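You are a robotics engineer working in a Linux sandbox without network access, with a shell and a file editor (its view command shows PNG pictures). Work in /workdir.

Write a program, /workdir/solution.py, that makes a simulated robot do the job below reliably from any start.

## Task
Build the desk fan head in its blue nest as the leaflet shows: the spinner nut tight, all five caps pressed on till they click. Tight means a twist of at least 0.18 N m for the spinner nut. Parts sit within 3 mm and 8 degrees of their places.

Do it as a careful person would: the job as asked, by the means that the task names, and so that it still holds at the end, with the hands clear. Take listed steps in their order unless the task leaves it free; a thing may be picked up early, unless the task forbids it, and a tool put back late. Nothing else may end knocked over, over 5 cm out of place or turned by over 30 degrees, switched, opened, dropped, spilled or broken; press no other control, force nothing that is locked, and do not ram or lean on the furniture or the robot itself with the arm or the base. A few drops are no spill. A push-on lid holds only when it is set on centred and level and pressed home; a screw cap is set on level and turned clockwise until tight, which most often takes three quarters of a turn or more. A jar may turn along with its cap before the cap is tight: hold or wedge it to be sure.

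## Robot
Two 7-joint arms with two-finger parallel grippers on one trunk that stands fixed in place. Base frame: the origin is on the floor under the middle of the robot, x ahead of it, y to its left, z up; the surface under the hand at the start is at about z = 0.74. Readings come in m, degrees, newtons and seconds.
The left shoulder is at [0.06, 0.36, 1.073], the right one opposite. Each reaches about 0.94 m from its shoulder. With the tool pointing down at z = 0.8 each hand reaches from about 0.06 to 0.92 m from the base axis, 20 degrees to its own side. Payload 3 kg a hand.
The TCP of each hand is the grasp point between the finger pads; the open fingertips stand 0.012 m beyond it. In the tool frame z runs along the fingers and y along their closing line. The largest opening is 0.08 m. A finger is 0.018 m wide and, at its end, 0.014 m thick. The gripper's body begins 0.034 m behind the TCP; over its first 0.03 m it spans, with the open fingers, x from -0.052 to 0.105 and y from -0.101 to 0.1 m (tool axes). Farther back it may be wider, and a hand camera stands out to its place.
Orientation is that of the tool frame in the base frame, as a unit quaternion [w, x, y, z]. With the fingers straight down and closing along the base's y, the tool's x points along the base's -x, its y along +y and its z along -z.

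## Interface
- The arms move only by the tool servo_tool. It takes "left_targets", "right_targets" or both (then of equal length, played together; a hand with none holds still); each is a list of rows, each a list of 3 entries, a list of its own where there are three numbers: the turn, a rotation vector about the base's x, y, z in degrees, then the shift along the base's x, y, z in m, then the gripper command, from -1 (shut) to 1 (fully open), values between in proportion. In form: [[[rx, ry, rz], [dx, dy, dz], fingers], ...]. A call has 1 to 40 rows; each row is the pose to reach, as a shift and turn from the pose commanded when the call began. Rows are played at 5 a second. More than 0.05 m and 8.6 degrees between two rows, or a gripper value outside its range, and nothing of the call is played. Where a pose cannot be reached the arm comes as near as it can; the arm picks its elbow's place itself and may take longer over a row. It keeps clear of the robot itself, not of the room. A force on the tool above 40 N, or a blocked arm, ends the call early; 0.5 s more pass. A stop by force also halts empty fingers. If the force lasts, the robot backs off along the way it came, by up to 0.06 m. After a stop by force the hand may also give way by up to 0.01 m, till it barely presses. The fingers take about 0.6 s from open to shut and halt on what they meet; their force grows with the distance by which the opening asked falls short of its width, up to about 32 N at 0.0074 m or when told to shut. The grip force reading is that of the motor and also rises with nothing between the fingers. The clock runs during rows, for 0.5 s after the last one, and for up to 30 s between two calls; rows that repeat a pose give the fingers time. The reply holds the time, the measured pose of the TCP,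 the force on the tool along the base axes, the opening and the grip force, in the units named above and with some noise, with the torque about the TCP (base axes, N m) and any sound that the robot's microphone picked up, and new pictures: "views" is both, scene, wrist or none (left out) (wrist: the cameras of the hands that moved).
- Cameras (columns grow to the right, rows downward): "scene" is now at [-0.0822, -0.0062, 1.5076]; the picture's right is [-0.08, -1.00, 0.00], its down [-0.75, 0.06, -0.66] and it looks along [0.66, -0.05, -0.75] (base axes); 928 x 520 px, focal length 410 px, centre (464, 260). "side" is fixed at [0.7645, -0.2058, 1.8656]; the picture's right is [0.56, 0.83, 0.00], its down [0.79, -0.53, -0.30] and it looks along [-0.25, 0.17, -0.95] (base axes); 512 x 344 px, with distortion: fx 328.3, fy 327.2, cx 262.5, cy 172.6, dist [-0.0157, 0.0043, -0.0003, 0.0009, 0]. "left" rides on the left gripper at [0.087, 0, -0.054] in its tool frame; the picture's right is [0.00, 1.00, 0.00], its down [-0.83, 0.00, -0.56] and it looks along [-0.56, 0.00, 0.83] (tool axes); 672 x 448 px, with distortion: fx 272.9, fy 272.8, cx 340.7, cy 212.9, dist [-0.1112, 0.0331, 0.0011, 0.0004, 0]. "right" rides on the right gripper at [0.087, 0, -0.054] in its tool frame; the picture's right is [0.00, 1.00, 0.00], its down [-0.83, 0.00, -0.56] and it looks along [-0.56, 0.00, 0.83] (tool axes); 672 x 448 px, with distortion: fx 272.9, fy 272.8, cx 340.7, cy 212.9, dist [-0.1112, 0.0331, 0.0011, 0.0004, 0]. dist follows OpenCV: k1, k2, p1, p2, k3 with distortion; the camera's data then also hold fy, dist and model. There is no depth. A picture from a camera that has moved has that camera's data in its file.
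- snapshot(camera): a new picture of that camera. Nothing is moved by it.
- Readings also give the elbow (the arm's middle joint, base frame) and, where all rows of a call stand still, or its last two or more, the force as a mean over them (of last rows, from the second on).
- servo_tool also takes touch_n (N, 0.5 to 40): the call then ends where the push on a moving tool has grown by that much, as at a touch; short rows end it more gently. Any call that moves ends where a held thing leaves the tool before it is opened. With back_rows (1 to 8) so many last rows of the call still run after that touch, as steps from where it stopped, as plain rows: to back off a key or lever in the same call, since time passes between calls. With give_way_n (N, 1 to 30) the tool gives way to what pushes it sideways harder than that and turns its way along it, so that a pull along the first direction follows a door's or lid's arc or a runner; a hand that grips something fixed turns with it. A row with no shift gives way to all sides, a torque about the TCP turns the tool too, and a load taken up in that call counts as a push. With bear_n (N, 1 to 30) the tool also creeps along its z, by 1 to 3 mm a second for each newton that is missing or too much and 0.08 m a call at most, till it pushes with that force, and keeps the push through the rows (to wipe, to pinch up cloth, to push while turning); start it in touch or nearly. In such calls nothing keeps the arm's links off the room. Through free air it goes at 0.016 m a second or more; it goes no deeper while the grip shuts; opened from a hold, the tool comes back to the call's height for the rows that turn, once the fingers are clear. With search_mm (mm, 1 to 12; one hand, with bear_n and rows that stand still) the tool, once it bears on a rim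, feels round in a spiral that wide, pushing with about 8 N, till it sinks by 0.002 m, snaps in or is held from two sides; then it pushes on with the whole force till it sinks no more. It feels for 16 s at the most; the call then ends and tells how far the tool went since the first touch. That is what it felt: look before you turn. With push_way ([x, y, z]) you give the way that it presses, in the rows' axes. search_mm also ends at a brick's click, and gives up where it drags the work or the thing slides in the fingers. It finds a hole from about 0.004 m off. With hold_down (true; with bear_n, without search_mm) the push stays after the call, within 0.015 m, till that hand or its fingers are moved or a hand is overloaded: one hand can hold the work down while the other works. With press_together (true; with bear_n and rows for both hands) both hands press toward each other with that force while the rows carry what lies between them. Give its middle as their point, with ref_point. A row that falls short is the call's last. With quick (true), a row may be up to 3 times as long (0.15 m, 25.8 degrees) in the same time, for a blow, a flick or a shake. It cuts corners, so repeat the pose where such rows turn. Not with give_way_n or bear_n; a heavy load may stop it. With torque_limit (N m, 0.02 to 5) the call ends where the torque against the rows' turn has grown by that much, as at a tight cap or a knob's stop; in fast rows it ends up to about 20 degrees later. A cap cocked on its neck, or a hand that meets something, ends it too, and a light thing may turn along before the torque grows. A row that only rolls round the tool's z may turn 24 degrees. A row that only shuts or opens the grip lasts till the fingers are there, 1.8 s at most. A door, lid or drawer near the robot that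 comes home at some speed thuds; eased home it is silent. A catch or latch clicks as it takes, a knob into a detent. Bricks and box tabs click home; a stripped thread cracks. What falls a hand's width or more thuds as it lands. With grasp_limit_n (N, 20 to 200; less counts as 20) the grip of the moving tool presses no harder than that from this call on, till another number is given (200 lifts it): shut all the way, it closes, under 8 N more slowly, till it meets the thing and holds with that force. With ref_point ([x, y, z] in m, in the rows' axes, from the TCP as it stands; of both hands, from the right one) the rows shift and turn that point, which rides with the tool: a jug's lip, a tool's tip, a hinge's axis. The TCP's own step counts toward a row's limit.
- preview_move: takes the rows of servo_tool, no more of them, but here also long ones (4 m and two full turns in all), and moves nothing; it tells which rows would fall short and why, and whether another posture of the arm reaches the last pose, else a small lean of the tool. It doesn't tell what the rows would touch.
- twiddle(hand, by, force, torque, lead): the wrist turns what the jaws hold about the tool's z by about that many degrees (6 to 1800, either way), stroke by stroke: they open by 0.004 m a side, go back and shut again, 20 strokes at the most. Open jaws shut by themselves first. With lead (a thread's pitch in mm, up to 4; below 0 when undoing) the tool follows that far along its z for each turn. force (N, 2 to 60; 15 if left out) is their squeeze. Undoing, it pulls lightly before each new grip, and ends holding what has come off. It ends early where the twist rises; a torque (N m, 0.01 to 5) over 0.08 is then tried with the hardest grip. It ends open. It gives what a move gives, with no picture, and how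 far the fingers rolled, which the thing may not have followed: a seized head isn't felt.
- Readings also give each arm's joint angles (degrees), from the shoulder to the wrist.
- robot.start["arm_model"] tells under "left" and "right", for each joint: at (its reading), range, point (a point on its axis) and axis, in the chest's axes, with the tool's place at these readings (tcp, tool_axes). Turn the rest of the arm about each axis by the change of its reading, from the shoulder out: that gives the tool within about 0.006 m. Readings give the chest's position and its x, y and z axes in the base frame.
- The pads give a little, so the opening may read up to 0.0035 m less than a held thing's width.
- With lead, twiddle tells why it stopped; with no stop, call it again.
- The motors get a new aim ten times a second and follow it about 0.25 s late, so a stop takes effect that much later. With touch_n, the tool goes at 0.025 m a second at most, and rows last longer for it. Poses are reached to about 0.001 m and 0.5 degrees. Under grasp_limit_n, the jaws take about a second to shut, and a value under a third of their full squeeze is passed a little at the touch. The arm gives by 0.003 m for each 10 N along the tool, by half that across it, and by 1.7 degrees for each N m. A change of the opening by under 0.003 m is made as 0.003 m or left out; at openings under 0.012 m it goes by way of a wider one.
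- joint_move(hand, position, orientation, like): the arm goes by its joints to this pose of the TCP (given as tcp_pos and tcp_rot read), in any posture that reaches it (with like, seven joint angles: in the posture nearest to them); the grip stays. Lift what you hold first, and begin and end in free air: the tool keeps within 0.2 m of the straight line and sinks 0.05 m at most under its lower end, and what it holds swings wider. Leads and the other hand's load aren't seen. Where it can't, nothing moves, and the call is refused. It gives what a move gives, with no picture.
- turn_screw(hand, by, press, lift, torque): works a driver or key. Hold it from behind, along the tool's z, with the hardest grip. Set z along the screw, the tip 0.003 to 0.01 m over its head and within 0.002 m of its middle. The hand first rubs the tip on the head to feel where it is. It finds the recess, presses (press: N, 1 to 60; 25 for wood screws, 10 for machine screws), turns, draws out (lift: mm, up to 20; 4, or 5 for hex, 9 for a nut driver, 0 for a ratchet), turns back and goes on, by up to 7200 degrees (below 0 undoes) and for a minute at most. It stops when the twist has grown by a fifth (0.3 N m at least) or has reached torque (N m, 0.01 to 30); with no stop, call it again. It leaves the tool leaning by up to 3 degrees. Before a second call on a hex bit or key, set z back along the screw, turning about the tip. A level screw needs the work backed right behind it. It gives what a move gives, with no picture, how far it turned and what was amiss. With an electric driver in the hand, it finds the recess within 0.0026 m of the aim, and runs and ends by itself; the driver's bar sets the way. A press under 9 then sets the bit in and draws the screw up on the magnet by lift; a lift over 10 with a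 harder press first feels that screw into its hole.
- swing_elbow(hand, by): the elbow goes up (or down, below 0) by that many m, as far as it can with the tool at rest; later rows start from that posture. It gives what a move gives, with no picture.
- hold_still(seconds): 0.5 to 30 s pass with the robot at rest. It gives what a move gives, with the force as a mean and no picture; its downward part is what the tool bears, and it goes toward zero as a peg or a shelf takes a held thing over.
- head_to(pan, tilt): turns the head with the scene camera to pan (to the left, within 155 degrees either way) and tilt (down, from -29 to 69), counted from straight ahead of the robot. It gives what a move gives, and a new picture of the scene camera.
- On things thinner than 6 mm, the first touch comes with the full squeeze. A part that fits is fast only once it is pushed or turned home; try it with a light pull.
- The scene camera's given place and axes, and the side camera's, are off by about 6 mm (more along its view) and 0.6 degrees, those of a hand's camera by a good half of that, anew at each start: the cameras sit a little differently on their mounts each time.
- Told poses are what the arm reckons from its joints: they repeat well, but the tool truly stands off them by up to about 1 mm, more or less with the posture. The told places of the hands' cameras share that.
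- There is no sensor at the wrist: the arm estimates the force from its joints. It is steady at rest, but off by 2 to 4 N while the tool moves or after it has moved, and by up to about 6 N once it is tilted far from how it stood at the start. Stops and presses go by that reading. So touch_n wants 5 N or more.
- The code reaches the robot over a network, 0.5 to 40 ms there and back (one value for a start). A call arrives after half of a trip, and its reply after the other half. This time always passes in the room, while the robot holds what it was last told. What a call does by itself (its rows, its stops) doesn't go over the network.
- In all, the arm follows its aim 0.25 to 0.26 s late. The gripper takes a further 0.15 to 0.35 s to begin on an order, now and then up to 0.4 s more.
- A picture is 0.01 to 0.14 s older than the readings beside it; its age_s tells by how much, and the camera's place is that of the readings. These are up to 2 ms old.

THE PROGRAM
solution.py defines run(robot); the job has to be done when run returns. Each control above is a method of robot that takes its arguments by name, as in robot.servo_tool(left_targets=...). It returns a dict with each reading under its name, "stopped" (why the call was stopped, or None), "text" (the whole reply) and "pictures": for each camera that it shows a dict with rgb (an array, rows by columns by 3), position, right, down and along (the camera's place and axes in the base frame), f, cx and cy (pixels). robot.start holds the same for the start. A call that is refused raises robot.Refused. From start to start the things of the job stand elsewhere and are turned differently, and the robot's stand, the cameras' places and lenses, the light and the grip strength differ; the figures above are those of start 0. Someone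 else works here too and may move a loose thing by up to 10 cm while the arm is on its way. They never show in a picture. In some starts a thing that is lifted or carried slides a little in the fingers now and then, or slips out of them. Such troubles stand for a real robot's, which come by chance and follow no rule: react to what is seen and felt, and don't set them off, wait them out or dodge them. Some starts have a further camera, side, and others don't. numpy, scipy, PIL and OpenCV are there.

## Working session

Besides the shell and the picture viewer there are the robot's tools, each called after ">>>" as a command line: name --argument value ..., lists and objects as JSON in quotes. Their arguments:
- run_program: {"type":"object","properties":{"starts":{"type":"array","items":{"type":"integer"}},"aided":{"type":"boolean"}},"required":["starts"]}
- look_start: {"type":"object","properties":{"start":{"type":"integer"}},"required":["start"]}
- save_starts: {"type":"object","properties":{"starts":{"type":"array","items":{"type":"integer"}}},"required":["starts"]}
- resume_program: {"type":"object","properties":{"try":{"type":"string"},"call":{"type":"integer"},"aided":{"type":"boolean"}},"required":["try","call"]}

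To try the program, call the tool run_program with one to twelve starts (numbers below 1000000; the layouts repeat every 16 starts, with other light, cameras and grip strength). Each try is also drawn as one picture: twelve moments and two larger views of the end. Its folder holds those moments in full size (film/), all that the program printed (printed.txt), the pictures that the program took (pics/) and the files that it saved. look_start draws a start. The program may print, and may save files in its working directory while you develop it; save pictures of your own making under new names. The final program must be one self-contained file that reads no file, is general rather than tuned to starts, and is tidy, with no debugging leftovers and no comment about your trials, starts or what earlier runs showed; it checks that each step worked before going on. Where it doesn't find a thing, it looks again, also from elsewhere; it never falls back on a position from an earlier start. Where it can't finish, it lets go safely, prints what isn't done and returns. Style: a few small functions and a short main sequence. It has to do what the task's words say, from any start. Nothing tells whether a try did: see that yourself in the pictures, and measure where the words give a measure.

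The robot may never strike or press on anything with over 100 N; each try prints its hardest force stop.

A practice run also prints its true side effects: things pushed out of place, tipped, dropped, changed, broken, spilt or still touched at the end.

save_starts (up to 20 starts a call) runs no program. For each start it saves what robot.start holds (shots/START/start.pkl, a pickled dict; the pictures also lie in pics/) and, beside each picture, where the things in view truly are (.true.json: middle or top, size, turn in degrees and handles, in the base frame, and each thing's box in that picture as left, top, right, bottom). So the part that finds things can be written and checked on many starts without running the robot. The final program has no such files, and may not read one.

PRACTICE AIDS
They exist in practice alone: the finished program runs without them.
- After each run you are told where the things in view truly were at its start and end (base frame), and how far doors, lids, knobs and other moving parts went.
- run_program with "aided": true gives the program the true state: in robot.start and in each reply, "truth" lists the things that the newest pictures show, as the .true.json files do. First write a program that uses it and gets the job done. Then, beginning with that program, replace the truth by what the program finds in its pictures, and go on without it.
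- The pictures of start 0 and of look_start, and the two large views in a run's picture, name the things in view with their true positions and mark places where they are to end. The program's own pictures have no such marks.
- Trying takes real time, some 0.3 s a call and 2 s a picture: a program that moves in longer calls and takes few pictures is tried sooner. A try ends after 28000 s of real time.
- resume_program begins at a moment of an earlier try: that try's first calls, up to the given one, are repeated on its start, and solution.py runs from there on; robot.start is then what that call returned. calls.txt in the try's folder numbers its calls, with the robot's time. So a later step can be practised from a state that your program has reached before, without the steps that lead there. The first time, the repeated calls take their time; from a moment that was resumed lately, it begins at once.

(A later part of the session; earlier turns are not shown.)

```bash
cd /workdir; cat src/74_* src/76_* src/78_*
```

```text
# ---------------------------------------------------------------- grips

# Boxes round the hand, as limits in x, y and z of the tool frame; those of a finger are counted from its pad's face.
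FINGER_BOXES = np.array([[(-9.2, 9.2), (0, 14.5), (-7, 12.4)], [(-10, 10), (7, 21), (-14, -4.5)], [(-12, 12), (10, 28), (-36, -12)]]) * MM
BODY_BOXES = np.array([[(-25, 25), (-102, 102), (-110, -34)], [(-32, 32), (-88, 88), (-155, -60)], [(-52, 0), (-17, 17), (-79, -43)],
                       [(77, 108), (-15, 15), (-82, -47)], [(30, 80), (-8, 8), (-100, -66)], [(-44, 44), (-44, 44), (-290, -109)]]) * MM

# How often a part repeats round its axis, its width in the fingers, the height of the TCP on it, the height of its seat
# over the bench and how far above that it is let go (all in mm), and the steepest lean of the tool that sets it in well.
Part = namedtuple("Part", "symmetry width grasp seat drop lean")
PARTS = {
    "back": Part(1, 7.7, 100.0, 0.0, 0, 8),
    "spacer": Part(24, 24.0, 13.7, 58.4, 12, 24),
    "hub": Part(6, 52.6, 15.5, 67.3, 0, 24),
    "blade": Part(1, 11.7, 14.5, 79.3, 0, 0),
    "disc": Part(24, 48.6, 14.6, 92.8, 0, 24),
    "nut": Part(24, 28.8, 16.8, 102.5, 8, 0),
    "ring": Part(4, 4.0, 31.0, 74.3, 8, 32),
    "guard": Part(4, 36.0, 35.5, 104.0, 0, 32),
    "stud cap": Part(24, 14.0, 14.5, 108.2, 2, 24),
    "centre cap": Part(24, 34.0, 14.5, 135.7, 1.3, 16),
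}

# tool is the tool's pose on the part as it lies, held its pose on the part once the fingers are shut (None if not known).
Grip = namedtuple("Grip", "tool held width opening cost upends", defaults=(0, False))


def fingertips(tool, opening):
    """The height of the fingers' lowest corner over the bench."""
    return tool[2, 3] - TABLE - np.abs(tool[2, :3]) @ [9.2 * MM, opening / 2 + 14.5 * MM, 12.4 * MM]


def skyline(points):
    """The highest of the points in each small cell of the bench."""
    points = points[np.argsort(-points[:, 2])]
    return points[np.unique(np.floor(points[:, :2] / (2 * MM)) @ [1, 1e4], return_index=True)[1]]


def box_gap(tool, boxes, points):
    """The gap between the points and boxes in the tool frame, on their way straight down to the tool's pose."""
    axes = tool[:3, :3].T
    normals = np.r_[axes, np.cross(axes, (0, 0, 1))]
    normals = np.r_[normals, -normals]
    normals = unit(normals[(np.linalg.norm(normals, axis=1) > 0.05) & (normals[:, 2] < 0.02)])
    middles, halves = carry(tool, boxes.mean(2)), np.ptp(boxes, axis=2) / 2
    extents = halves @ np.abs(axes) + 15 * MM
    low, high = (middles - extents).min(0), (middles + extents).max(0)
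    points = points[(points[:, 2] > low[2]) & (np.abs(points[:, :2] - (low + high)[:2] / 2) < (high - low)[:2] / 2).all(1)]
    faces = middles @ normals.T + halves @ np.abs(normals @ axes.T).T
    return ((normals @ points.T)[:, None] - faces.T[..., None]).max(0).min(initial=15 * MM), low[2] + 15 * MM - TABLE


def room(tool, width, opening, points):
    """The gap between the hand and the points or the bench; gaps to the hand's body count for less than those to the fingers."""
    finger = FINGER_BOXES + [(0, 0), (width / 2, opening / 2), (0, 0)]
    gap, height = box_gap(tool, np.r_[finger, -finger * [[-1], [1], [-1]]], points)
    return min(gap, 0.5 * min(box_gap(tool, BODY_BOXES, points))) if height > -2 * MM else -1.0


def wrist_room(chain, joints, points):
    """For each posture, the gap between the points and the links behind the hand."""
    _, places, axes = chain.forward(joints)
    forearm = unit(places[:, 3] - places[:, 5])
    balls = np.stack([places[:, 5] + side * axes[:, 5] + back * forearm for side in (0, 0.08) for back in (0, 0.1, 0.2)], 1)
    points = points[points[:, 2] > TABLE + 50 * MM][::4]
    offsets = balls[:, :, None] - points
    offsets[..., 2] = np.maximum(offsets[..., 2], 0)
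    return np.linalg.norm(offsets, axis=3).min((1, 2), initial=1) - 58 * MM


def spins(kind):
    return [turn("z", yaw) for yaw in np.arange(0, 360, 360 / PARTS[kind].symmetry)]


def handle(thing):
    """The measures by which a thing is held; a partly built fan is held by the highest of its parts that is fast."""
    kinds, whole = {member.kind for member in thing.members}, PARTS[thing.kind]
    if "nut" in kinds:
        top = PARTS["guard" if "stud cap" in kinds else "nut"]
        return whole._replace(width=top.width, grasp=top.seat + top.grasp)
    return whole._replace(grasp=115.5 if "disc" in kinds else 107.5 if "blade" in kinds else whole.grasp)


def part_grips(thing, leans, offsets=((0, 0),)):
    """Grips across a round part, or across the ring's wall between two lugs; offsets shift the hand along and up (mm)."""
    part = handle(thing)
    places = [turn("z", yaw) for yaw in range(0, 360 // part.symmetry, 15)]
    if thing.kind == "ring":
        places = [turn("z", yaw) @ shift(x=82.6 * MM) @ turn("z", side) for yaw in range(-30, 31, 12) for side in (-90, 90)]
    grips = []
    for place, lean, (x, z), gap in itertools.product(places, leans, offsets, (5, 2.5)[:1 + (len(places) == 1)]):
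        tool = downward(lean=lean)
        tool = place @ shift(x * MM, 0, (part.grasp + z - 12.4 + np.abs(tool[2, :3]) @ [9.2, 0, 12.4]) * MM) @ tool
        grips.append(Grip(tool, tool, part.width * MM, (part.width + 2 * gap) * MM, 0.7 * abs(lean / 12) ** 1.5 + 0.4 * (5 - gap + abs(x) + z)))
    return grips


def setting_grips(thing):
    steepest = PARTS[thing.kind].lean
    return part_grips(thing, range(-steepest, steepest + 1, 8)) if tilt(thing.frame) < 25 else []


def root_grips(blade):
    """Grips on the outer half of an upright blade's root, which leave room for its neighbours in the hub."""
    places = [(shift(9 * MM, 0, height * MM) @ downward(yaw), yaw / 180 + (height - 14.5) / 4) for height in (14.5, 17.5, 20.5) for yaw in (0, 180)]
    return [Grip(tool, tool, 11.7 * MM, 20 * MM, cost) for tool, cost in places if tilt(blade.frame) < 20]


def upright(blade):
    """The pose of a lying blade once it has been stood on its peg."""
    return shift(*blade.frame[:2, 3], TABLE + 10.2 * MM) @ turn("z", heading(blade.frame)) @ shift(2 * MM, 2 * MM)


def upending_grips(blade, points):
    """Grips that turn a lying blade upright as they shut on its root."""
    crowded = cKDTree(points).query(carry(upright(blade) @ shift(x=-2 * MM), CLOUDS["blade"]))[0].min() < 2 * MM
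    if crowded or blade.face_up() < np.cos(np.radians(13)) or blade.frame[2, 3] > TABLE + 14 * MM:
        return []
    return [Grip(inverse(blade.frame) @ upright(blade) @ shift(5 * MM, 0, 4 * MM) @ downward(yaw), shift(5 * MM, 0, 11 * MM) @ downward(yaw),
                 11.7 * MM, 32 * MM, yaw / 90, upends=True) for yaw in (0, 180)]


def pinching_grips(blade):
    """Grips that pinch a blade however it lies; to turn one over, the fingers should point from its root toward its tip."""
    cloud, grips, overturned = blade.cloud(), [], blade.face_up() < -0.3
    leans = (-48, -42, *range(-36, 37, 12), 42, 48)
    for x, depth, yaw, lean in itertools.product((0, 4, 14, 24, 38), (5, 9, 13, 17), range(0, 360, 15), leans):
        tool = shift(*carry(blade.frame, np.array([x, 0, 4 + x / 10]) * MM)) @ downward(heading(blade.frame) + yaw, lean) @ shift(z=-depth * MM)
        tool[2, 3] += max(1.2 * MM - fingertips(tool, 0), 0)
        local = carry(inverse(tool), cloud)
        strip = local[(np.abs(local[:, 0]) < 11 * MM) & (local[:, 2] < 14 * MM) & (local[:, 2] > -10 * MM)]
        pad = strip[(np.abs(strip[:, 0]) < 8 * MM) & (strip[:, 2] < 11.5 * MM) & (strip[:, 2] > -4 * MM)]
        if len(pad) < 30:
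            continue
        low, high = pad[pad[:, 1] < pad[:, 1].min() + MM].mean(0), pad[pad[:, 1] > pad[:, 1].max() - MM].mean(0)
        width, extent = np.ptp(pad[:, 1]), np.ptp(strip[:, 1])
        skew, at_root = np.hypot(*(high - low)[::2]) / width, x < 10 and yaw % 180 == 0
        if at_root or skew < 0.35 and extent < width + 3 * MM:
            tool = inverse(blade.frame) @ tool @ shift(y=strip[:, 1].min() + extent / 2)
            doubt = (not at_root) * (1 + 3 * skew + (extent - width) / (3 * MM)) + (depth - 5) / 5 + (width / (40 * MM)) ** 2
            cost = 15 * (0.75 - tool[0, 2]) + 4 * doubt if overturned else (lean / 24) ** 2 + doubt
            grips.append(Grip(tool, None, width, extent + 7 * MM, cost))
    return grips


def righting_grips(thing):
    """Grips on a round part that has fallen over: best across it, with the fingers pointing from its top toward its foot."""
    grips, axis = [], thing.frame[:3, 2]
    facing, middle = np.degrees(np.arctan2(axis[1], axis[0])), carry(thing.frame, MIDDLES[thing.kind])
    for yaw, lean, depth, gap in itertools.product(range(0, 360, 15), range(-48, 49, 6), (3, 7), (5, 2.5)):
        tool = shift(*middle) @ downward(facing + yaw, lean) @ shift(z=-depth * MM)
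        tool = inverse(thing.frame) @ shift(z=max(1.2 * MM - fingertips(tool, 0), 0)) @ tool
        if not 0.15 < abs(tool[2, 1]) < 0.97:
            width = PARTS[thing.kind].width * MM if abs(tool[2, 1]) < 0.5 else np.ptp(thing.points[:, 2])
            grips.append(Grip(tool, None, width, width + 2 * gap * MM, 8 * (tool[2, 2] + 1) + 0.4 * (5 - gap) + 0.2 * (depth - 3)))
    return grips


def any_grips(thing):
    """Grips that will do for moving a thing aside."""
    if thing.kind == "blade":
        return pinching_grips(thing)
    if thing.kind == "back":
        return setting_grips(thing)
    if tilt(thing.frame) >= 25:
        return righting_grips(thing)
    return part_grips(thing, range(-42, 43, 6), ((0, 0), (-5, 0), (5, 0), (0, 3))[:1 if thing.kind == "ring" else 4])


# ---------------------------------------------------------------- planning

# Where a part is to go: the thing that takes it, its seats in that thing's frame, and how far above a seat it is let go.
Goal = namedtuple("Goal", "base seats drop")
Way = namedtuple("Way", "cost arm thing frame grip joints")
AWKWARD = 6


def aloft(tool, height=TRAVEL):
    return shift(z=max(height - tool[2, 3], 0)) @ tool


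def hover_height(kind, seat):
    """How far above its seat a part is clear of all that stands round it."""
    top = TABLE + (128 if seat[2, 3] > TABLE + 40 * MM else 58) * MM
    return max(top - seat[2, 3] - CLOUDS[kind][:, 2].min(), 20 * MM)


def rate(arm, tools, grips, points):
    """What it costs to bring the open hand straight down to each pose, and the joints that do it."""
    tools, points = np.reshape(tools, (-1, 4, 4)), skyline(points)
    joints, reached = arm.chain.solve(tools)
    gaps = np.array([room(tool, grip.width, grip.opening, points) if ok else -1 for tool, grip, ok in zip(tools, grips, reached)])
    costs, chosen = np.full(len(tools), np.inf), np.flatnonzero(gaps > 0.8 * MM)
    for some in np.array_split(chosen, len(chosen) // 200 + 1) if len(chosen) else ():
        posture, reached = arm.chain.solve([aloft(tool) for tool in tools[some]], joints[some])
        gap = np.minimum(gaps[some], 0.3 * wrist_room(arm.chain, joints[some], points))
        costs[some] = np.where(reached & (gap > 0.8 * MM), 3 * ramp(gap, 6 * MM, 0) ** 2, np.inf)
        costs[some] += arm.chain.strain(joints[some]) + 0.3 * arm.chain.strain(posture)
    return costs, joints


def rate_seats(arm, goal, grips, points):
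    """The costs and joints for setting a part in each of the goal's seats (columns) with each grip (rows)."""
    seats = [goal.base.frame @ seat @ shift(z=goal.drop) for seat in goal.seats]
    costs, joints = rate(arm, [seat @ grip.held for grip in grips for seat in seats],
                         [grip._replace(opening=grip.width + 5 * MM) for grip in grips for _ in seats], points)
    return costs.reshape(len(grips), -1), joints.reshape(len(grips), -1, 7)


def best_way(bench, thing, grips, goal=None, like=None):
    """The cheapest way to take a thing so that it can go into the goal, or None; like is a way to stay close to."""
    if not grips or goal and not goal.seats:
        return None
    points, ways = bench.cloud(without=thing), []
    turns = spins(thing.kind) if grips[0].held is not None else [np.eye(4)]
    frames, rows = zip(*[(thing.frame @ spin, row) for row in range(len(grips)) for spin in turns])
    tools = [frame @ grips[row].tool for frame, row in zip(frames, rows)]
    for arm in [like.arm] if like else bench.arms:
        costs, joints = rate(arm, tools, [grips[row] for row in rows], points)
        costs += np.array([grips[row].cost for row in rows]) + bench.whims(len(rows))
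        if like:
            costs += np.array([apart(tool, like.frame @ like.grip.tool) for tool in tools]) @ [100, 0.2]
        usable = sorted({row for row, cost in zip(rows, costs) if np.isfinite(cost)})
        if goal and usable:
            setting = np.full(len(grips), np.inf)
            setting[usable] = rate_seats(arm, goal, [grips[row] for row in usable], points)[0].min(1)
            costs += setting[list(rows)]
        best = costs.argmin()
        ways += [Way(costs[best], arm, thing, frames[best], grips[rows[best]], joints[best])] * int(np.isfinite(costs[best]))
    return min(ways, key=lambda way: way.cost, default=None)


def fan_goal(bench, kind):
    """The free seats for this kind of part on the fan."""
    part = PARTS[kind]
    base = bench.built({"back": "nest", "blade": "hub", "stud cap": "guard", "centre cap": "guard"}.get(kind, "back"))[0]
    places = [shift(z=(part.seat - (PARTS[base.kind].seat if base.kind in PARTS else 0)) * MM) @ turn("z", 30 * (kind == "hub"))]
    if kind in ("blade", "stud cap"):
        places = HUB_POCKETS if kind == "blade" else [shift(*stud * MM) @ places[0] for stud in STUDS]
    free = [place for place in places if all(apart(base.frame @ place, other.frame)[0] > 8 * MM for other in bench.built(kind))]
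    return Goal(base, [place @ spin for place in free for spin in spins(kind)], part.drop * MM)


def rack_goal(bench, blade):
    """The rack's pockets into which a blade can be lowered."""
    rack = bench.built("rack")[0]
    tree = cKDTree(cloud_of(thing for thing in bench.loose if thing is not blade))
    free = [pocket for pocket in RACK_POCKETS if apart(rack.frame @ pocket, blade.frame)[0] > 8 * MM
            and tree.query(carry(rack.frame @ pocket @ np.array([shift(z=z * MM) for z in (0, 10, 20, 30)]), CLOUDS["blade"]))[0].min() > 4 * MM]
    return Goal(rack, free, 5.5 * MM)


def handy_pockets(bench, goal):
    """Those of the rack goal's pockets from which an arm can take a blade to the hub."""
    blades = [Thing("blade", goal.base.frame @ pocket) for pocket in goal.seats]
    return goal._replace(seats=[pocket for pocket, blade in zip(goal.seats, blades)
                                if best_way(bench, blade, root_grips(blade), fan_goal(bench, "blade"))])


def neighbours(bench, thing):
    """The other loose things that lie round a thing, the nearest first."""
    tree = cKDTree(thing.cloud())
    gaps = {other: tree.query(other.cloud())[0].min() for other in bench.loose if other is not thing}
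    return [other for other in sorted(gaps, key=gaps.get) if gaps[other] < 0.1]


def blockers(bench, thing):
    """As many of a thing's neighbours as have to go before it can be taken."""
    trial, near = copy.copy(bench), neighbours(bench, thing)
    for count in range(1, len(near) + 1):
        trial.loose = [other for other in bench.loose if other not in near[:count]]
        if best_way(trial, thing, any_grips(thing)):
            return near[:count]
    return []


def clearing_moves(bench, things):
    """Lists of moves that put one of these things aside, or else what is in their way. A move is a thing, a function that
    gives its grips, and a goal (None for a free spot)."""
    yield [(thing, any_grips, None) for thing in things]
    in_the_way = [others[-1] for thing in things if (others := blockers(bench, thing))]
    yield [(other, any_grips, None) for other in in_the_way]
    yield [(next_to, any_grips, None) for other in in_the_way for next_to in neighbours(bench, other)[:2]]


def building_moves(bench, kind):
    """Lists of moves toward having a part of this kind on the fan, the most direct first."""
    things, goal = [thing for thing in bench.loose if thing.kind == kind], fan_goal(bench, kind)
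    things = [thing for thing in things if thing.on_fan()] or things
    if kind == "blade":
        yield [(blade, root_grips, goal) for blade in things]
        rack = handy_pockets(bench, rack_goal(bench, Thing(kind, pose())))
        yield [(blade, root_grips, rack) for blade in things]
        yield [(blade, lambda lying: upending_grips(lying, bench.cloud(without=lying)), rack) for blade in things]
    else:
        yield [(thing, setting_grips, goal) for thing in things]
    yield from clearing_moves(bench, things)


def choose(bench, lists, kind):
    """The cheapest move in the first list that has a possible one, as a way, the function that gave its grip, and a goal."""
    for moves in lists:
        moves = [(way, grips, goal) for thing, grips, goal in moves if (way := best_way(bench, thing, grips(thing), goal))]
        if moves:
            return min(moves, key=lambda move: move[0].cost)
    raise Failed(f"no {kind} can be taken")


def stranded(bench):
    """The loose parts that will be hard to get at once the fan stands complete in its nest."""
    trial, nest = copy.copy(bench), bench.built("nest")[0].frame
    trial.fan, trial.loose, trial.setbacks = [Thing(kind, nest @ shift(z=PARTS[kind].seat * MM)) for kind in ("back", "ring", "guard")], [], 0
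    near = [thing for thing in bench.loose if thing.kind != "back" and np.linalg.norm((thing.middle() - nest[:3, 3])[:2]) < 0.17]
    return [thing for thing in near if not (way := best_way(trial, thing, any_grips(thing))) or way.cost > AWKWARD]


def free_spots(bench, kind):
    """Places on the bench with room for a part, and how unhandy each is."""
    grid = np.array(list(itertools.product(*(np.arange(low + 50 * MM, high - 50 * MM, 15 * MM) for low, high in bench.area))))
    radii, points = np.linalg.norm((CLOUDS[kind] - CLOUDS[kind].mean(0))[:, :2], axis=1), bench.cloud()
    radius, foot = radii.max(), radii[CLOUDS[kind][:, 2] < 45 * MM].max()
    gap = np.minimum(cKDTree(points[:, :2]).query(grid)[0], grid[:, 0] - bench.area[0][0])
    free = (gap > foot + 8 * MM) & (cKDTree(points[points[:, 2] > TABLE + 34 * MM, :2]).query(grid)[0] > radius + 8 * MM)
    reaches = np.array([np.linalg.norm(grid - arm.chain.shoulder[:2], axis=1) for arm in bench.arms])
    fan = bench.built("nest")[0].frame[:2, 3]
    builder = np.argmin([np.linalg.norm(fan - arm.chain.shoulder[:2]) for arm in bench.arms])
    costs = (80 * np.maximum(radius + 0.05 - gap, 0) + 4 * ramp(np.linalg.norm(grid - fan, axis=1) - radius, 0.24, 0.1) + bench.whims(len(grid))
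             + 30 * np.maximum((reaches.min(0) if kind == "blade" else reaches[builder] - radius / 2) - 0.74, 0))
    return grid[free], costs[free]


def laid_down(arm, attitude, opening):
    """The tool's pose in this attitude with its load's middle at the origin, as low over the bench as load and hand allow."""
    cloud = carry(attitude, arm.load.cloud())
    tool = shift(*-cloud.mean(0)[:2], TABLE - cloud[:, 2].min() + 3 * MM * (arm.load.kind == "blade")) @ attitude
    return shift(z=max(0.8 * MM - fingertips(tool, opening), 8 * MM - box_gap(tool, BODY_BOXES, np.zeros((0, 3)))[1], 0)) @ tool


def resting_attitudes(arm, opening):
    """Tool poses that lay the load down at the origin, with their costs: level if it can be, else so that it falls face up."""
    def fall(tool):
        return carry(tool, arm.load.cloud())[:, 2].min() - TABLE

    level, found = laid_down(arm, pose(rotation=arm.load.frame[:3, :3].T), opening), []
    if arm.load.kind != "blade" and fall(level) < 4 * MM:
        return [(0, level)]
    rolls, enough = (range(-36, 37, 6), 0.85) if arm.load.kind == "blade" else (range(-3, 4, 3), 1)
    for lean, roll in itertools.product(range(-48, 61, 6), rolls):
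        tool = laid_down(arm, downward(0, lean, roll), opening)
        face_up = arm.load.at(tool @ arm.load.frame).face_up()
        found.append((25 * max(enough - face_up, 0) + (lean / 60) ** 2 + (roll / 40) ** 2 + (fall(tool) / (12 * MM)) ** 2, tool))
    return sorted(found, key=lambda entry: entry[0])[:16:4]


def resting_pose(bench, arm):
    """A tool pose, with its joints, in which the part in the hand just clears a free spot of the bench."""
    grip = Grip(None, None, arm.width, arm.width + 10 * MM)
    spots, worth = free_spots(bench, arm.load.kind)
    worth += 30 * np.maximum(np.linalg.norm(spots - arm.chain.shoulder[:2], axis=1) - 0.76, 0) + np.linalg.norm(spots - arm.tool[:2, 3], axis=1)
    yaws = range(0, 1 if arm.load.kind == "back" else 360, 30)
    options = [(worth[spot] + cost, shift(*spots[spot]) @ turn("z", yaw) @ tool)
               for spot, (cost, tool), yaw in itertools.product(np.argsort(worth)[:40:4], resting_attitudes(arm, grip.opening), yaws)]
    if options:
        extra, tools = zip(*options)
        costs, joints = rate(arm, tools, [grip] * len(tools), bench.cloud())
        best = (costs + extra).argmin()
        if np.isfinite(costs[best]):
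            return tools[best], joints[best]
    raise Failed(f"there is no free spot for the {arm.load.kind}")


# ---------------------------------------------------------------- the bench

class Bench:
    """The arms and all that is known about the bench: its fixtures, the fan as far as it is built, and the loose parts."""

    def __init__(self, robot):
        self.arms = [Arm(robot, side) for side in ("left", "right")]
        self.fixtures, self.fan, self.loose, self.area = [], [], [], None
        self.progress, self.setbacks, self.random = 0, 0, np.random.default_rng(0)

    def built(self, kind):
        return [thing for thing in self.fixtures + self.fan if thing.kind == kind]

    def things(self, without=None):
        return [thing for thing in self.fixtures + self.fan + self.loose if thing is not without]

    def cloud(self, without=None):
        return cloud_of(self.things(without))

    def adjust(self, base, frame):
        """Corrects where a thing is, along with what has been built on it."""
        change = frame @ inverse(base.frame)
        for thing in self.fan[self.fan.index(base):] if base in self.fan else [base]:
            thing.frame = change @ thing.frame

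    def whims(self, count):
        """Random costs that make a new try differ from one that failed."""
        return self.random.random(count) * 0.7 * min(self.setbacks, 4)
```

```bash
cd /workdir; cat src/80_* src/85_*
```

```text
# ---------------------------------------------------------------- moving about

def expect(condition, trouble):
    if not condition:
        raise Failed(trouble)


def check_load(arm):
    """Makes sure that the fingers still have their part."""
    if arm.load and arm.width < 0.5 * arm.load.width:
        kind, arm.load = arm.load.kind, None
        raise Failed(f"the {kind} has slipped out of the fingers")


def arrive(arm, target):
    check_load(arm)
    distance, angle = apart(arm.tool, target)
    expect(distance < 4 * MM and angle < 3, f"the {arm.side} hand did not get where it was to go")


def held_up(arm, target):
    """Whether the hand, in a few small steps down toward the target, gets no further."""
    for _ in range(3):
        if arm.aim[2, 3] < target[2, 3] + 0.5 * MM:
            return True
        arm.line(aloft(target, arm.aim[2, 3] - 1.5 * MM), 0.008)
        if arm.tool[2, 3] > arm.aim[2, 3] + 1.2 * MM:
            arm.line(arm.tool)
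            return True
    return False


def lower(arm, target, speed=0.025, touch=10):
    """Feels its way down to the target, on past stops that were no touch; tells how far above the target it ends."""
    for _ in range(20):
        if arm.line(target, speed, rest=1, touch_n=touch) or held_up(arm, target):
            break
    return arm.tool[2, 3] - target[2, 3]


def rise(bench, arm):
    """Takes the hand up into the free air, drawing its load out from under the fan first."""
    if arm.tool[2, 3] > TRAVEL - 10 * MM:
        return
    arm.line(shift(z=15 * MM) @ arm.aim, 0.04)
    for back in bench.built("back") if arm.load else ():
        points = carry(arm.tool, arm.load.cloud()) - back.frame[:3, 3]
        overlap = 104 * MM - np.linalg.norm(points[:, :2], axis=1).min()
        if overlap > 0 and points[:, 2].min() < 50 * MM and np.linalg.norm(points[:, :2].mean(0)) > 60 * MM:
            arm.line(shift(*unit(points[:, :2].mean(0)) * overlap) @ arm.aim, 0.025, touch_n=10)
    arm.line(aloft(arm.aim), 0.15)
    check_load(arm)


def park(bench, arm):
    tool = shift(0.3, np.copysign(0.6, arm.chain.shoulder[1]), 1.05) @ downward()
    if apart(arm.tool, tool)[0] > 10 * MM:
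        rise(bench, arm)
        arm.swing(tool, arm.chain.solve(tool)[0])


def travel(bench, arm, target, joints):
    """Brings the hand down to the target from straight above."""
    for other in bench.arms:
        if other is not arm:
            park(bench, other)
    rise(bench, arm)
    arm.swing(aloft(target), arm.chain.solve(aloft(target), joints)[0])
    arrive(arm, aloft(target))
    if target[2, 3] < TRAVEL:
        arm.line(aloft(target, TABLE + 0.19), 0.1)
        lower(arm, target)
        arrive(arm, target)


def passable(bench, arm, target):
    """Whether hand and load can go straight to the target."""
    tools, points = np.array([between(arm.aim, target, share) for share in np.linspace(0.2, 1, 5)]), bench.cloud()
    if arm.load and cKDTree(points).query(carry(tools, arm.load.cloud()[::3]))[0].min() < 6 * MM:
        return False
    joints, reached = arm.chain.solve(tools, arm.joints)
    points = skyline(points)
    return (reached.all() and wrist_room(arm.chain, joints, points).min() > 10 * MM
            and min(room(tool, arm.width, arm.width, points) for tool in tools) > 4 * MM)


def look_round(bench, arm):
    """Views from both sides of where the hand hovers, and last from there."""
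    hover, views = arm.aim, []
    across = hover[:3, 1]
    along = unit(np.cross(across, (0, 0, -1)))
    for side in (-1, 1):
        steps = [(-60, 40), (-35, 30), (0, 40), (40, 40), (-50 * side, 0), (-25 * side, -20)]
        places = (shift(*(x * along + side * y * across) * MM + (0, 0, z * MM)) @ hover for x, y in steps for z in (10, 40))
        place = next((place for place in places if passable(bench, arm, place)), None)
        if place is not None:
            arm.line(place, 0.12, rest=1)
            views.append(arm.look())
            arm.line(hover, 0.12, rest=1)
    arrive(arm, hover)
    return views + [arm.look()]


# ---------------------------------------------------------------- surveying the bench

def calibrate(bench, arm):
    """Finds out how the camera sits on the hand."""
    for x in (0.4, 0.46, 0.52):
        tool = shift(x, np.copysign(0.9 - x, arm.chain.shoulder[1]), 1.05) @ downward()
        arm.swing(tool, arm.chain.solve(tool)[0])
        views = []
        for width in (0.02, 0.05, 0.08):
            arm.open(width, 6)
            views.append(arm.look())
        mount, agreement = mount_from_fingers(views)
        log('mount', arm.side, show(mount), round(agreement, 2))  # dev
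        if agreement > 0.7:
            arm.mount = mount
            break
    park(bench, arm)


def scan(bench, arm):
    """Views from above of this arm's side of the bench, with the bench's top made a neutral grey."""
    row, views = (0.38, 0.12) if arm.side == "left" else (-0.54, -0.32, -0.1), []
    for x, y, lean in [(0.52, y, -20) for y in row] + [(0.78, y, -34) for y in row[::-1]]:
        x, y = np.array([x, y]) + bench.random.uniform(-0.03, 0.03, 2) * (bench.setbacks > 0)
        tools = [shift(x - back, y, 1.02) @ downward(180 + yaw, lean) for back in (0, 0.05) for yaw in (0, -15, 15, -30, 30)]
        joints, reached = arm.chain.solve(tools)
        if reached.any():
            travel(bench, arm, tools[reached.argmax()], joints[reached.argmax()])
            views.append(arm.look())
    places = np.stack([*np.meshgrid(np.linspace(0.55, 0.85, 20), np.linspace(-0.5, 0.35, 50)), np.full((50, 20), TABLE)], -1)
    gains = 128 / np.median(np.concatenate([sample(view.rgb, view.project(places))[view.inside(view.project(places))] for view in views]), 0)
    arm.gains = arm.gains * gains
    for view in views:
        view.rgb *= gains
    return views


def inspect(bench, place):
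    """Views of a place from as close above it as a hand gets."""
    tools = [shift(*place + (0, 0, height * MM)) @ downward(yaw, -15) for height in (50, 70, 100, 130) for yaw in range(0, 360, 30)]
    costs, joints = zip(*(rate(arm, tools, [Grip(None, None, 0, 80 * MM)] * len(tools), bench.cloud() + (0, 0, 15 * MM)) for arm in bench.arms))
    costs = np.array(costs) + [50 * tool[2, 3] for tool in tools]
    side, best = np.unravel_index(costs.argmin(), costs.shape)
    if np.isinf(costs.min()):
        return []
    rise(bench, bench.arms[side])
    bench.arms[side].open(80 * MM)
    travel(bench, bench.arms[side], tools[best], joints[side][best])
    return look_round(bench, bench.arms[side])


def track_down(bench, kind, views):
    """Looks closely at the spots, anywhere on the bench or the fan, that have a lost part's colour; gives the part, or None."""
    for spot in colour_spots(kind, views, np.array(bench.area) + (0.015, -0.015), bench.things(), 3):
        close = inspect(bench, spot)
        places = colour_spots(kind, close, spot[:2, None] + (-0.025, 0.025), bench.things(), 1) + [spot] if close else []
        fits = [identify(Thing(kind, shift(*place - MIDDLES[kind])), close, bench.things()) for place in places]
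        frame, agreement = max(fits, key=lambda entry: entry[1], default=(None, 0))
        log('  tracked', kind, fits and show(frame), round(agreement, 2), len(close)); fits and keep('see', kind, close, frame)  # dev
        if agreement > 0.5:
            return Thing(kind, frame)
    return None


def survey(bench):
    """Looks the whole bench over and finds its fixtures and all parts that are not yet on the fan."""
    views = [view for arm in bench.arms for view in scan(bench, arm)]
    keep('survey', views)  # dev
    if not bench.fixtures:
        back = find("back", views, ((0.4, 1.0), (-0.5, 0.4)), [])
        expect(back, "the fan's back is not to be seen")
        back.frame[2, 3] = TABLE
        bench.fixtures, bench.fan, bench.area = [Thing("nest", back.frame)], [back], bench_area(views, back)
    bench.fixtures, bench.loose = bench.built("nest"), [thing for thing in bench.loose if thing.on_fan() or thing.members]
    area = np.array(bench.area) + (-0.01, 0.01)
    behind = ((bench.fixtures[0].frame[0, 3] + 0.12, 1.3), area[1])
    for kind in ("leaflet", "rack"):
        bench.fixtures += filter(None, [find(kind, views, behind if kind == "leaflet" else area, bench.things())])
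    expect(bench.built("rack"), "the blades' rack is not to be seen")
    for kind in ("back", "ring", "guard", *SMALL_PARTS):
        for _ in range(COUNTS[kind] - sum(part.kind == kind for thing in bench.things() for part in thing.parts())):
            thing = kind in SMALL_PARTS and (find(kind, views, area, bench.things(), 0.52) or track_down(bench, kind, views))
            bench.loose += filter(None, [thing or find(kind, views, area, bench.things())])
    log('survey', [(t.kind, mm(t.frame[:3, 3], 0)) for t in bench.things()])  # dev


# ---------------------------------------------------------------- handling parts

def fit_load(arm, view, guesses, freedom=(1, 0.3, 0.7, 0.5, 2, 0.5)):
    """Fits the part in the hand to a view, starting from each of the guesses; tells how well the view agrees."""
    kind = arm.load.kind  # dev
    frame, agreement = locate([view], arm.load.shape, view.tool @ guesses, freedom, pivot=view.tool, reaches=(5, 3, 2, 2))
    log('  load', kind, show(inverse(arm.load.frame) @ inverse(view.tool) @ frame), round(agreement, 2), 'w', mm(arm.width), 'tcp', show(inverse(frame) @ view.tool)); keep('load', kind, [view], frame)  # dev
    arm.load.frame = inverse(view.tool) @ frame
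    return agreement


def slides(arm):
    """The load's pose as last seen, and the poses to which it may have slid in the fingers since."""
    changes = itertools.product((0, -10, 10, -20, 20, -30, 30), (0, -4, 4), (0, 3, 6, 9, -3))
    return np.array([shift(x * MM, 0, z * MM) @ turn("y", pitch) @ arm.load.frame for pitch, x, z in changes])


def find_root(arm):
    """Finds a blade in fingers that have just shut on the sides of its root and so turned it square to them."""
    view, held = arm.look(), arm.load.frame
    axis = np.cross(held[:3, 1], (0, np.sign(held[1, 1]), 0))
    square = turn(axis, np.degrees(np.arcsin(np.linalg.norm(axis)))) @ held
    root = view.tool @ pose(carry(held, BLADE_ROOT) * (1, 0, 1), square[:3, :3])
    frames = np.array([shift(*root[:2, 0] * x * MM) @ root @ turn("y", pitch) @ shift(*-BLADE_ROOT)
                       for x in range(-10, 23, 2) for pitch in range(-24, 25, 4)])
    frames[:, 2, 3] += np.maximum(TABLE - carry(frames, CLOUDS["blade"])[..., 2].min(1), 0)
    scores = Patch(view, view.tool[:3, 3], ORANGE, view.screens, 1.9 * MM).score(CLOUDS["blade"], frames)
    fit_load(arm, view, inverse(view.tool) @ frames[np.argsort(-scores)[:5]], (3, 0.3, 1, 0.7, 4, 0.7))


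def close_up(bench, way):
    """Hovers over the thing to be taken and measures it, and the parts round it, from close by."""
    arm, thing, tool = way.arm, way.thing, way.frame @ way.grip.tool
    arm.open(way.grip.opening, 1)
    travel(bench, arm, shift(z=45 * MM) @ tool, way.joints)
    views = look_round(bench, arm)
    frame, agreement = identify(thing, views, bench.things())
    latest = refine(thing.at(frame), views[-1:], bench.things(without=thing))[1]
    log('  see', thing.kind, show(inverse(thing.frame) @ frame), round(agreement, 2), round(latest, 2), len(views), show(frame)); keep('see', thing.kind, views, frame)  # dev
    if min(agreement, 1.5 * latest) < 0.35:
        bench.loose = [other for other in bench.loose if other is not thing or other.members]
        raise Failed(f"the {thing.kind} is not where it was")
    thing.frame = frame
    for other in bench.loose:
        if other is not thing and np.linalg.norm(other.middle() - tool[:3, 3]) < 0.07:
            frame, agreement = refine(other, views, bench.things())
            log('    near', other.kind, show(inverse(other.frame) @ frame), round(agreement, 2))  # dev
            other.frame = frame if agreement > 0.45 else other.frame


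def reach_for(bench, way):
    """Lowers the open fingers round the thing."""
    arm, tool = way.arm, way.frame @ way.grip.tool
    arm.open(way.grip.opening, 3)
    hover = shift(z=45 * MM) @ tool
    if apart(arm.aim, hover)[1] < 20:
        arm.line(hover, 0.05)
    else:
        travel(bench, arm, hover, way.joints)
    expect(lower(arm, tool, touch=7) < 2.5 * MM, f"the fingers met something beside the {way.thing.kind}")


def shut_on(arm, thing, widths):
    """Shuts the fingers slowly on a thing; if they end between these widths, it is the arm's load."""
    arm.open(0, 9, grasp_limit_n=20)
    arm.open(0, 4, grasp_limit_n=200)
    log('  shut', mm(arm.width), mm(widths))  # dev
    expect(widths[0] < arm.width < widths[1], f"the fingers did not get hold of the {thing.kind}")
    arm.load = thing.at(inverse(arm.tool) @ thing.frame)
    arm.load.width = arm.width


def stand_up(arm, lying, held):
    """Shuts the fingers on a lying blade's root, which stands it on its peg, and then shifts them to hold it as wanted."""
    shut_on(arm, lying, ROOT_WIDTHS)
    find_root(arm)
    blade, arm.load = arm.tool @ arm.load.frame, None
    along = (blade @ held - arm.tool)[:3, 3] @ arm.tool[:3, 0]
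    arm.open(arm.width + 3.2 * MM)
    arm.line(shift(z=9.5 * MM) @ arm.aim @ shift(x=along), 0.02, rest=1)
    shut_on(arm, lying.at(blade), ROOT_WIDTHS)
    find_root(arm)


def grasp(arm, thing, grip):
    """Takes hold of the part between the open fingers and works out how it sits in them."""
    if grip.upends:
        stand_up(arm, thing, grip.held)
    elif grip.held is None:
        shut_on(arm, thing, (0.4 * grip.width, grip.opening))
        if thing.kind == "blade" and ROOT_WIDTHS[0] < arm.width < ROOT_WIDTHS[1] and abs(arm.load.frame[1, 0]) < 0.3:
            find_root(arm)
    else:
        shut_on(arm, thing, grip.width + np.array([-2.5, 2]) * MM)
        arm.load.frame = shift(y=-carry(arm.load.frame, grip.held[:3, 3])[1]) @ arm.load.frame


def take(bench, way):
    """Picks a thing up."""
    arm = way.arm
    reach_for(bench, way)
    grasp(arm, way.thing.at(way.frame), way.grip)
    bench.loose.remove(way.thing)
    rise(bench, arm)
    if way.grip.held is not None:
        fit_load(arm, arm.look(), slides(arm))


def let_go(arm, gap=5 * MM):
    """Opens the fingers just enough and draws them up off the part; gives the part where it was let go."""
    thing = arm.load.at(arm.tool @ arm.load.frame)
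    arm.open(arm.load.width + gap, 5)
    arm.load = None
    arm.line(shift(z=12 * MM) @ arm.aim, 0.03)
    arm.line(shift(z=30 * MM) @ arm.aim, 0.08, rest=1)
    return thing


def put_down(bench, arm):
    """Sets the part in the hand on a free spot of the bench and sees how it has come to lie."""
    tool, joints = resting_pose(bench, arm)
    log('PUT', arm.load.kind, show(tool))  # dev
    travel(bench, arm, shift(z=50 * MM) @ tool, joints)
    short = lower(arm, shift(z=-1 * MM) @ tool, touch=6)
    log('  short', mm(short))  # dev
    expect(short < (12 if arm.load.kind == "blade" else 6) * MM, f"the spot for the {arm.load.kind} is not free")
    thing = let_go(arm, 10 * MM)
    bench.loose.append(thing)
    views, middle = look_round(bench, arm), thing.middle()
    frame, agreement = (refine if thing.kind == "blade" else identify)(thing, views, bench.things())
    found = thing.at(frame) if agreement > 0.7 or thing.members else find(thing.kind, views, middle[:2, None] + (-0.06, 0.06), bench.things(without=thing))
    keep('put', thing.kind, views, found.frame if found else thing.frame)  # dev
    expect(found, f"the {thing.kind} is not where it was put")
    log('  lies', show(found.frame), 'let go at', show(thing.frame), round(thing.face_up(), 2), round(found.face_up(), 2))  # dev
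    thing.frame = found.frame


def line_up(bench, arm, goal):
    """Brings the part in the hand over the handiest of the goal's seats and measures both; gives that seat."""
    kind, base = arm.load.kind, goal.base
    costs, joints = rate_seats(arm, goal, [Grip(None, inverse(arm.load.frame), arm.width, 0)], bench.cloud())
    best = (costs[0] + bench.whims(len(goal.seats))).argmin()
    expect(np.isfinite(costs[0, best]), f"the {kind} cannot be set in as it is held")
    seat = goal.seats[best]
    travel(bench, arm, shift(z=hover_height(kind, base.frame @ seat)) @ base.frame @ seat @ inverse(arm.load.frame), joints[0, best])
    views, shape = look_round(bench, arm), base.shape.round_about(seat[:3, 3])
    fit_load(arm, views[-1], slides(arm))
    others = [(thing.shape, thing.frame) for thing in bench.things(without=base)
              if thing.kind != "nest" and np.linalg.norm(thing.middle() - arm.tool[:3, 3]) < 0.2]
    sightings = [(view, shape, view.screens + others + [(arm.load.bulk, view.tool @ arm.load.frame)] * (kind != "guard")) for view in views]
    guesses = [base.frame] + [shift(*step) @ base.frame for step in circle(3.5 * MM, 0, 6)]
    freedom = (2, 2, 1, 0, 0, {"hub": 3, "guard": 0.3}.get(base.kind, 1))
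    frame, agreement = best_fit(sightings, guesses, freedom, pivot=base.frame @ shift(*seat[:3, 3]))
    log('  base', base.kind, show(inverse(base.frame) @ frame), round(agreement, 2), len(views), round(costs[0, best], 1)); keep('base', base.kind, views, frame)  # dev
    expect(agreement > 0.42, f"the {base.kind} is not where it was")
    bench.adjust(base, frame)
    return frame @ seat


def sink(arm, seat, drop):
    """Lowers the part in the hand until it is no more than drop above its seat, feeling round for the hole if need be."""
    tool = shift(z=drop) @ seat @ inverse(arm.load.frame)
    arm.line(aloft(tool, arm.aim[2, 3]), 0.02, rest=1)
    short = lower(arm, shift(z=-1.5 * MM) @ tool, 0.01, 6) - 1.5 * MM
    log('  sink', mm(short), mm((arm.tool - tool)[:2, 3]))  # dev
    if short > 3.5 * MM:
        arm.play([arm.aim] * 2, bear_n=8, search_mm=3.5, push_way=[0, 0, -1])
        expect(arm.tool[2, 3] > tool[2, 3] - drop - 6 * MM, f"the {arm.load.kind} has gone past its seat")
        short = lower(arm, shift(*(arm.tool - tool)[:2, 3], -1.5 * MM) @ tool, 0.01, 6) - 1.5 * MM
        log('  searched', mm(short), mm((arm.tool - tool)[:2, 3]))  # dev
    check_load(arm)
    expect(short < 3.5 * MM, f"the {arm.load.kind} does not go in")


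def press_home(arm, cap):
    """Presses a cap that stands on its seat with the tips of the shut fingers, harder and harder until it snaps home."""
    hover = arm.aim
    arm.open(0, 5)
    tip = np.array([np.clip(-50 * hover[2, 0], -7, 7), 0, 11.5]) * MM
    tool = shift(*carry(cap.frame, (0, 0, CLOUDS[cap.kind][:, 2].max())) - carry(hover, tip)) @ hover
    arm.line(aloft(tool, hover[2, 3]), 0.03)
    if lower(arm, shift(z=-4 * MM) @ tool, 0.015, 6) > 0.5 * MM:
        for force in (15, 22, 28, 30):
            if not arm.snapped:
                arm.play([arm.aim] * 8, bear_n=force, push_way=[0, 0, -1])
        if not arm.snapped:
            arm.line(shift(z=-3 * MM) @ arm.aim, 0.005, touch_n=6)
    log('  click', arm.snapped, mm(arm.tool[2, 3] - TABLE))  # dev
    arm.line(aloft(arm.aim, hover[2, 3]), 0.05)
    arm.open(PARTS[cap.kind].width * MM + 5 * MM)
    arm.line(hover, 0.03, rest=1)


def tighten(arm):
    """Turns the nut down its thread until it is tight."""
    for _ in range(8):
        arm.call(arm.robot.twiddle, hand=arm.side, by=720, force=30, torque=0.3, lead=1.25)
        if "rose to the torque asked for" in arm.text:
            log('  tight', mm((arm.tool @ arm.load.frame)[2, 3] - TABLE))  # dev
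            return True
    return False


def find_seated(bench, arm, thing, seat):
    """The thing that the hand has just left on this seat, as it is seen to sit there."""
    kind = thing.kind  # dev
    others = [(other.shape, other.frame) for other in bench.things() if np.linalg.norm(other.middle() - seat[:3, 3]) < 0.12]
    guesses = [shift(z=height * MM) @ seat for height in (0, 4, 8, 12)]
    for again in (False, True):
        views = look_round(bench, arm) if again else [arm.look()]
        frame, agreement = locate(views, thing.shape, guesses, (1, 1, 1, 2, 2, 2), others)
        log('  seated', kind, show(inverse(seat) @ frame), round(agreement, 2)); keep('seated', kind, views, frame)  # dev
        if agreement > 0.45 and sits(frame, seat):
            break
    expect(agreement > 0.3 or thing.members, f"the {thing.kind} is not on its seat")
    return thing.at(frame)


def sits(frame, seat):
    offset = inverse(seat) @ frame
    return np.linalg.norm(offset[:3, 3]) < 2.8 * MM and tilt(offset) < 7


def set_in(bench, arm, goal):
    """Puts the part in the hand into one of the goal's seats and makes it fast; unless it then sits there, it stays loose."""
    kind, arm.snapped = arm.load.kind, False
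    seat = line_up(bench, arm, goal)
    sink(arm, seat, goal.drop)
    fast = kind != "nut" or tighten(arm)
    thing = find_seated(bench, arm, let_go(arm), seat)
    if kind.endswith("cap") and not arm.snapped:
        press_home(arm, thing)
        fast, thing = arm.snapped, find_seated(bench, arm, thing, seat)
    if fast and sits(thing.frame, seat) and goal.base.kind != "rack":
        bench.fan += thing.at(seat).parts()
    else:
        bench.loose.append(thing)
```

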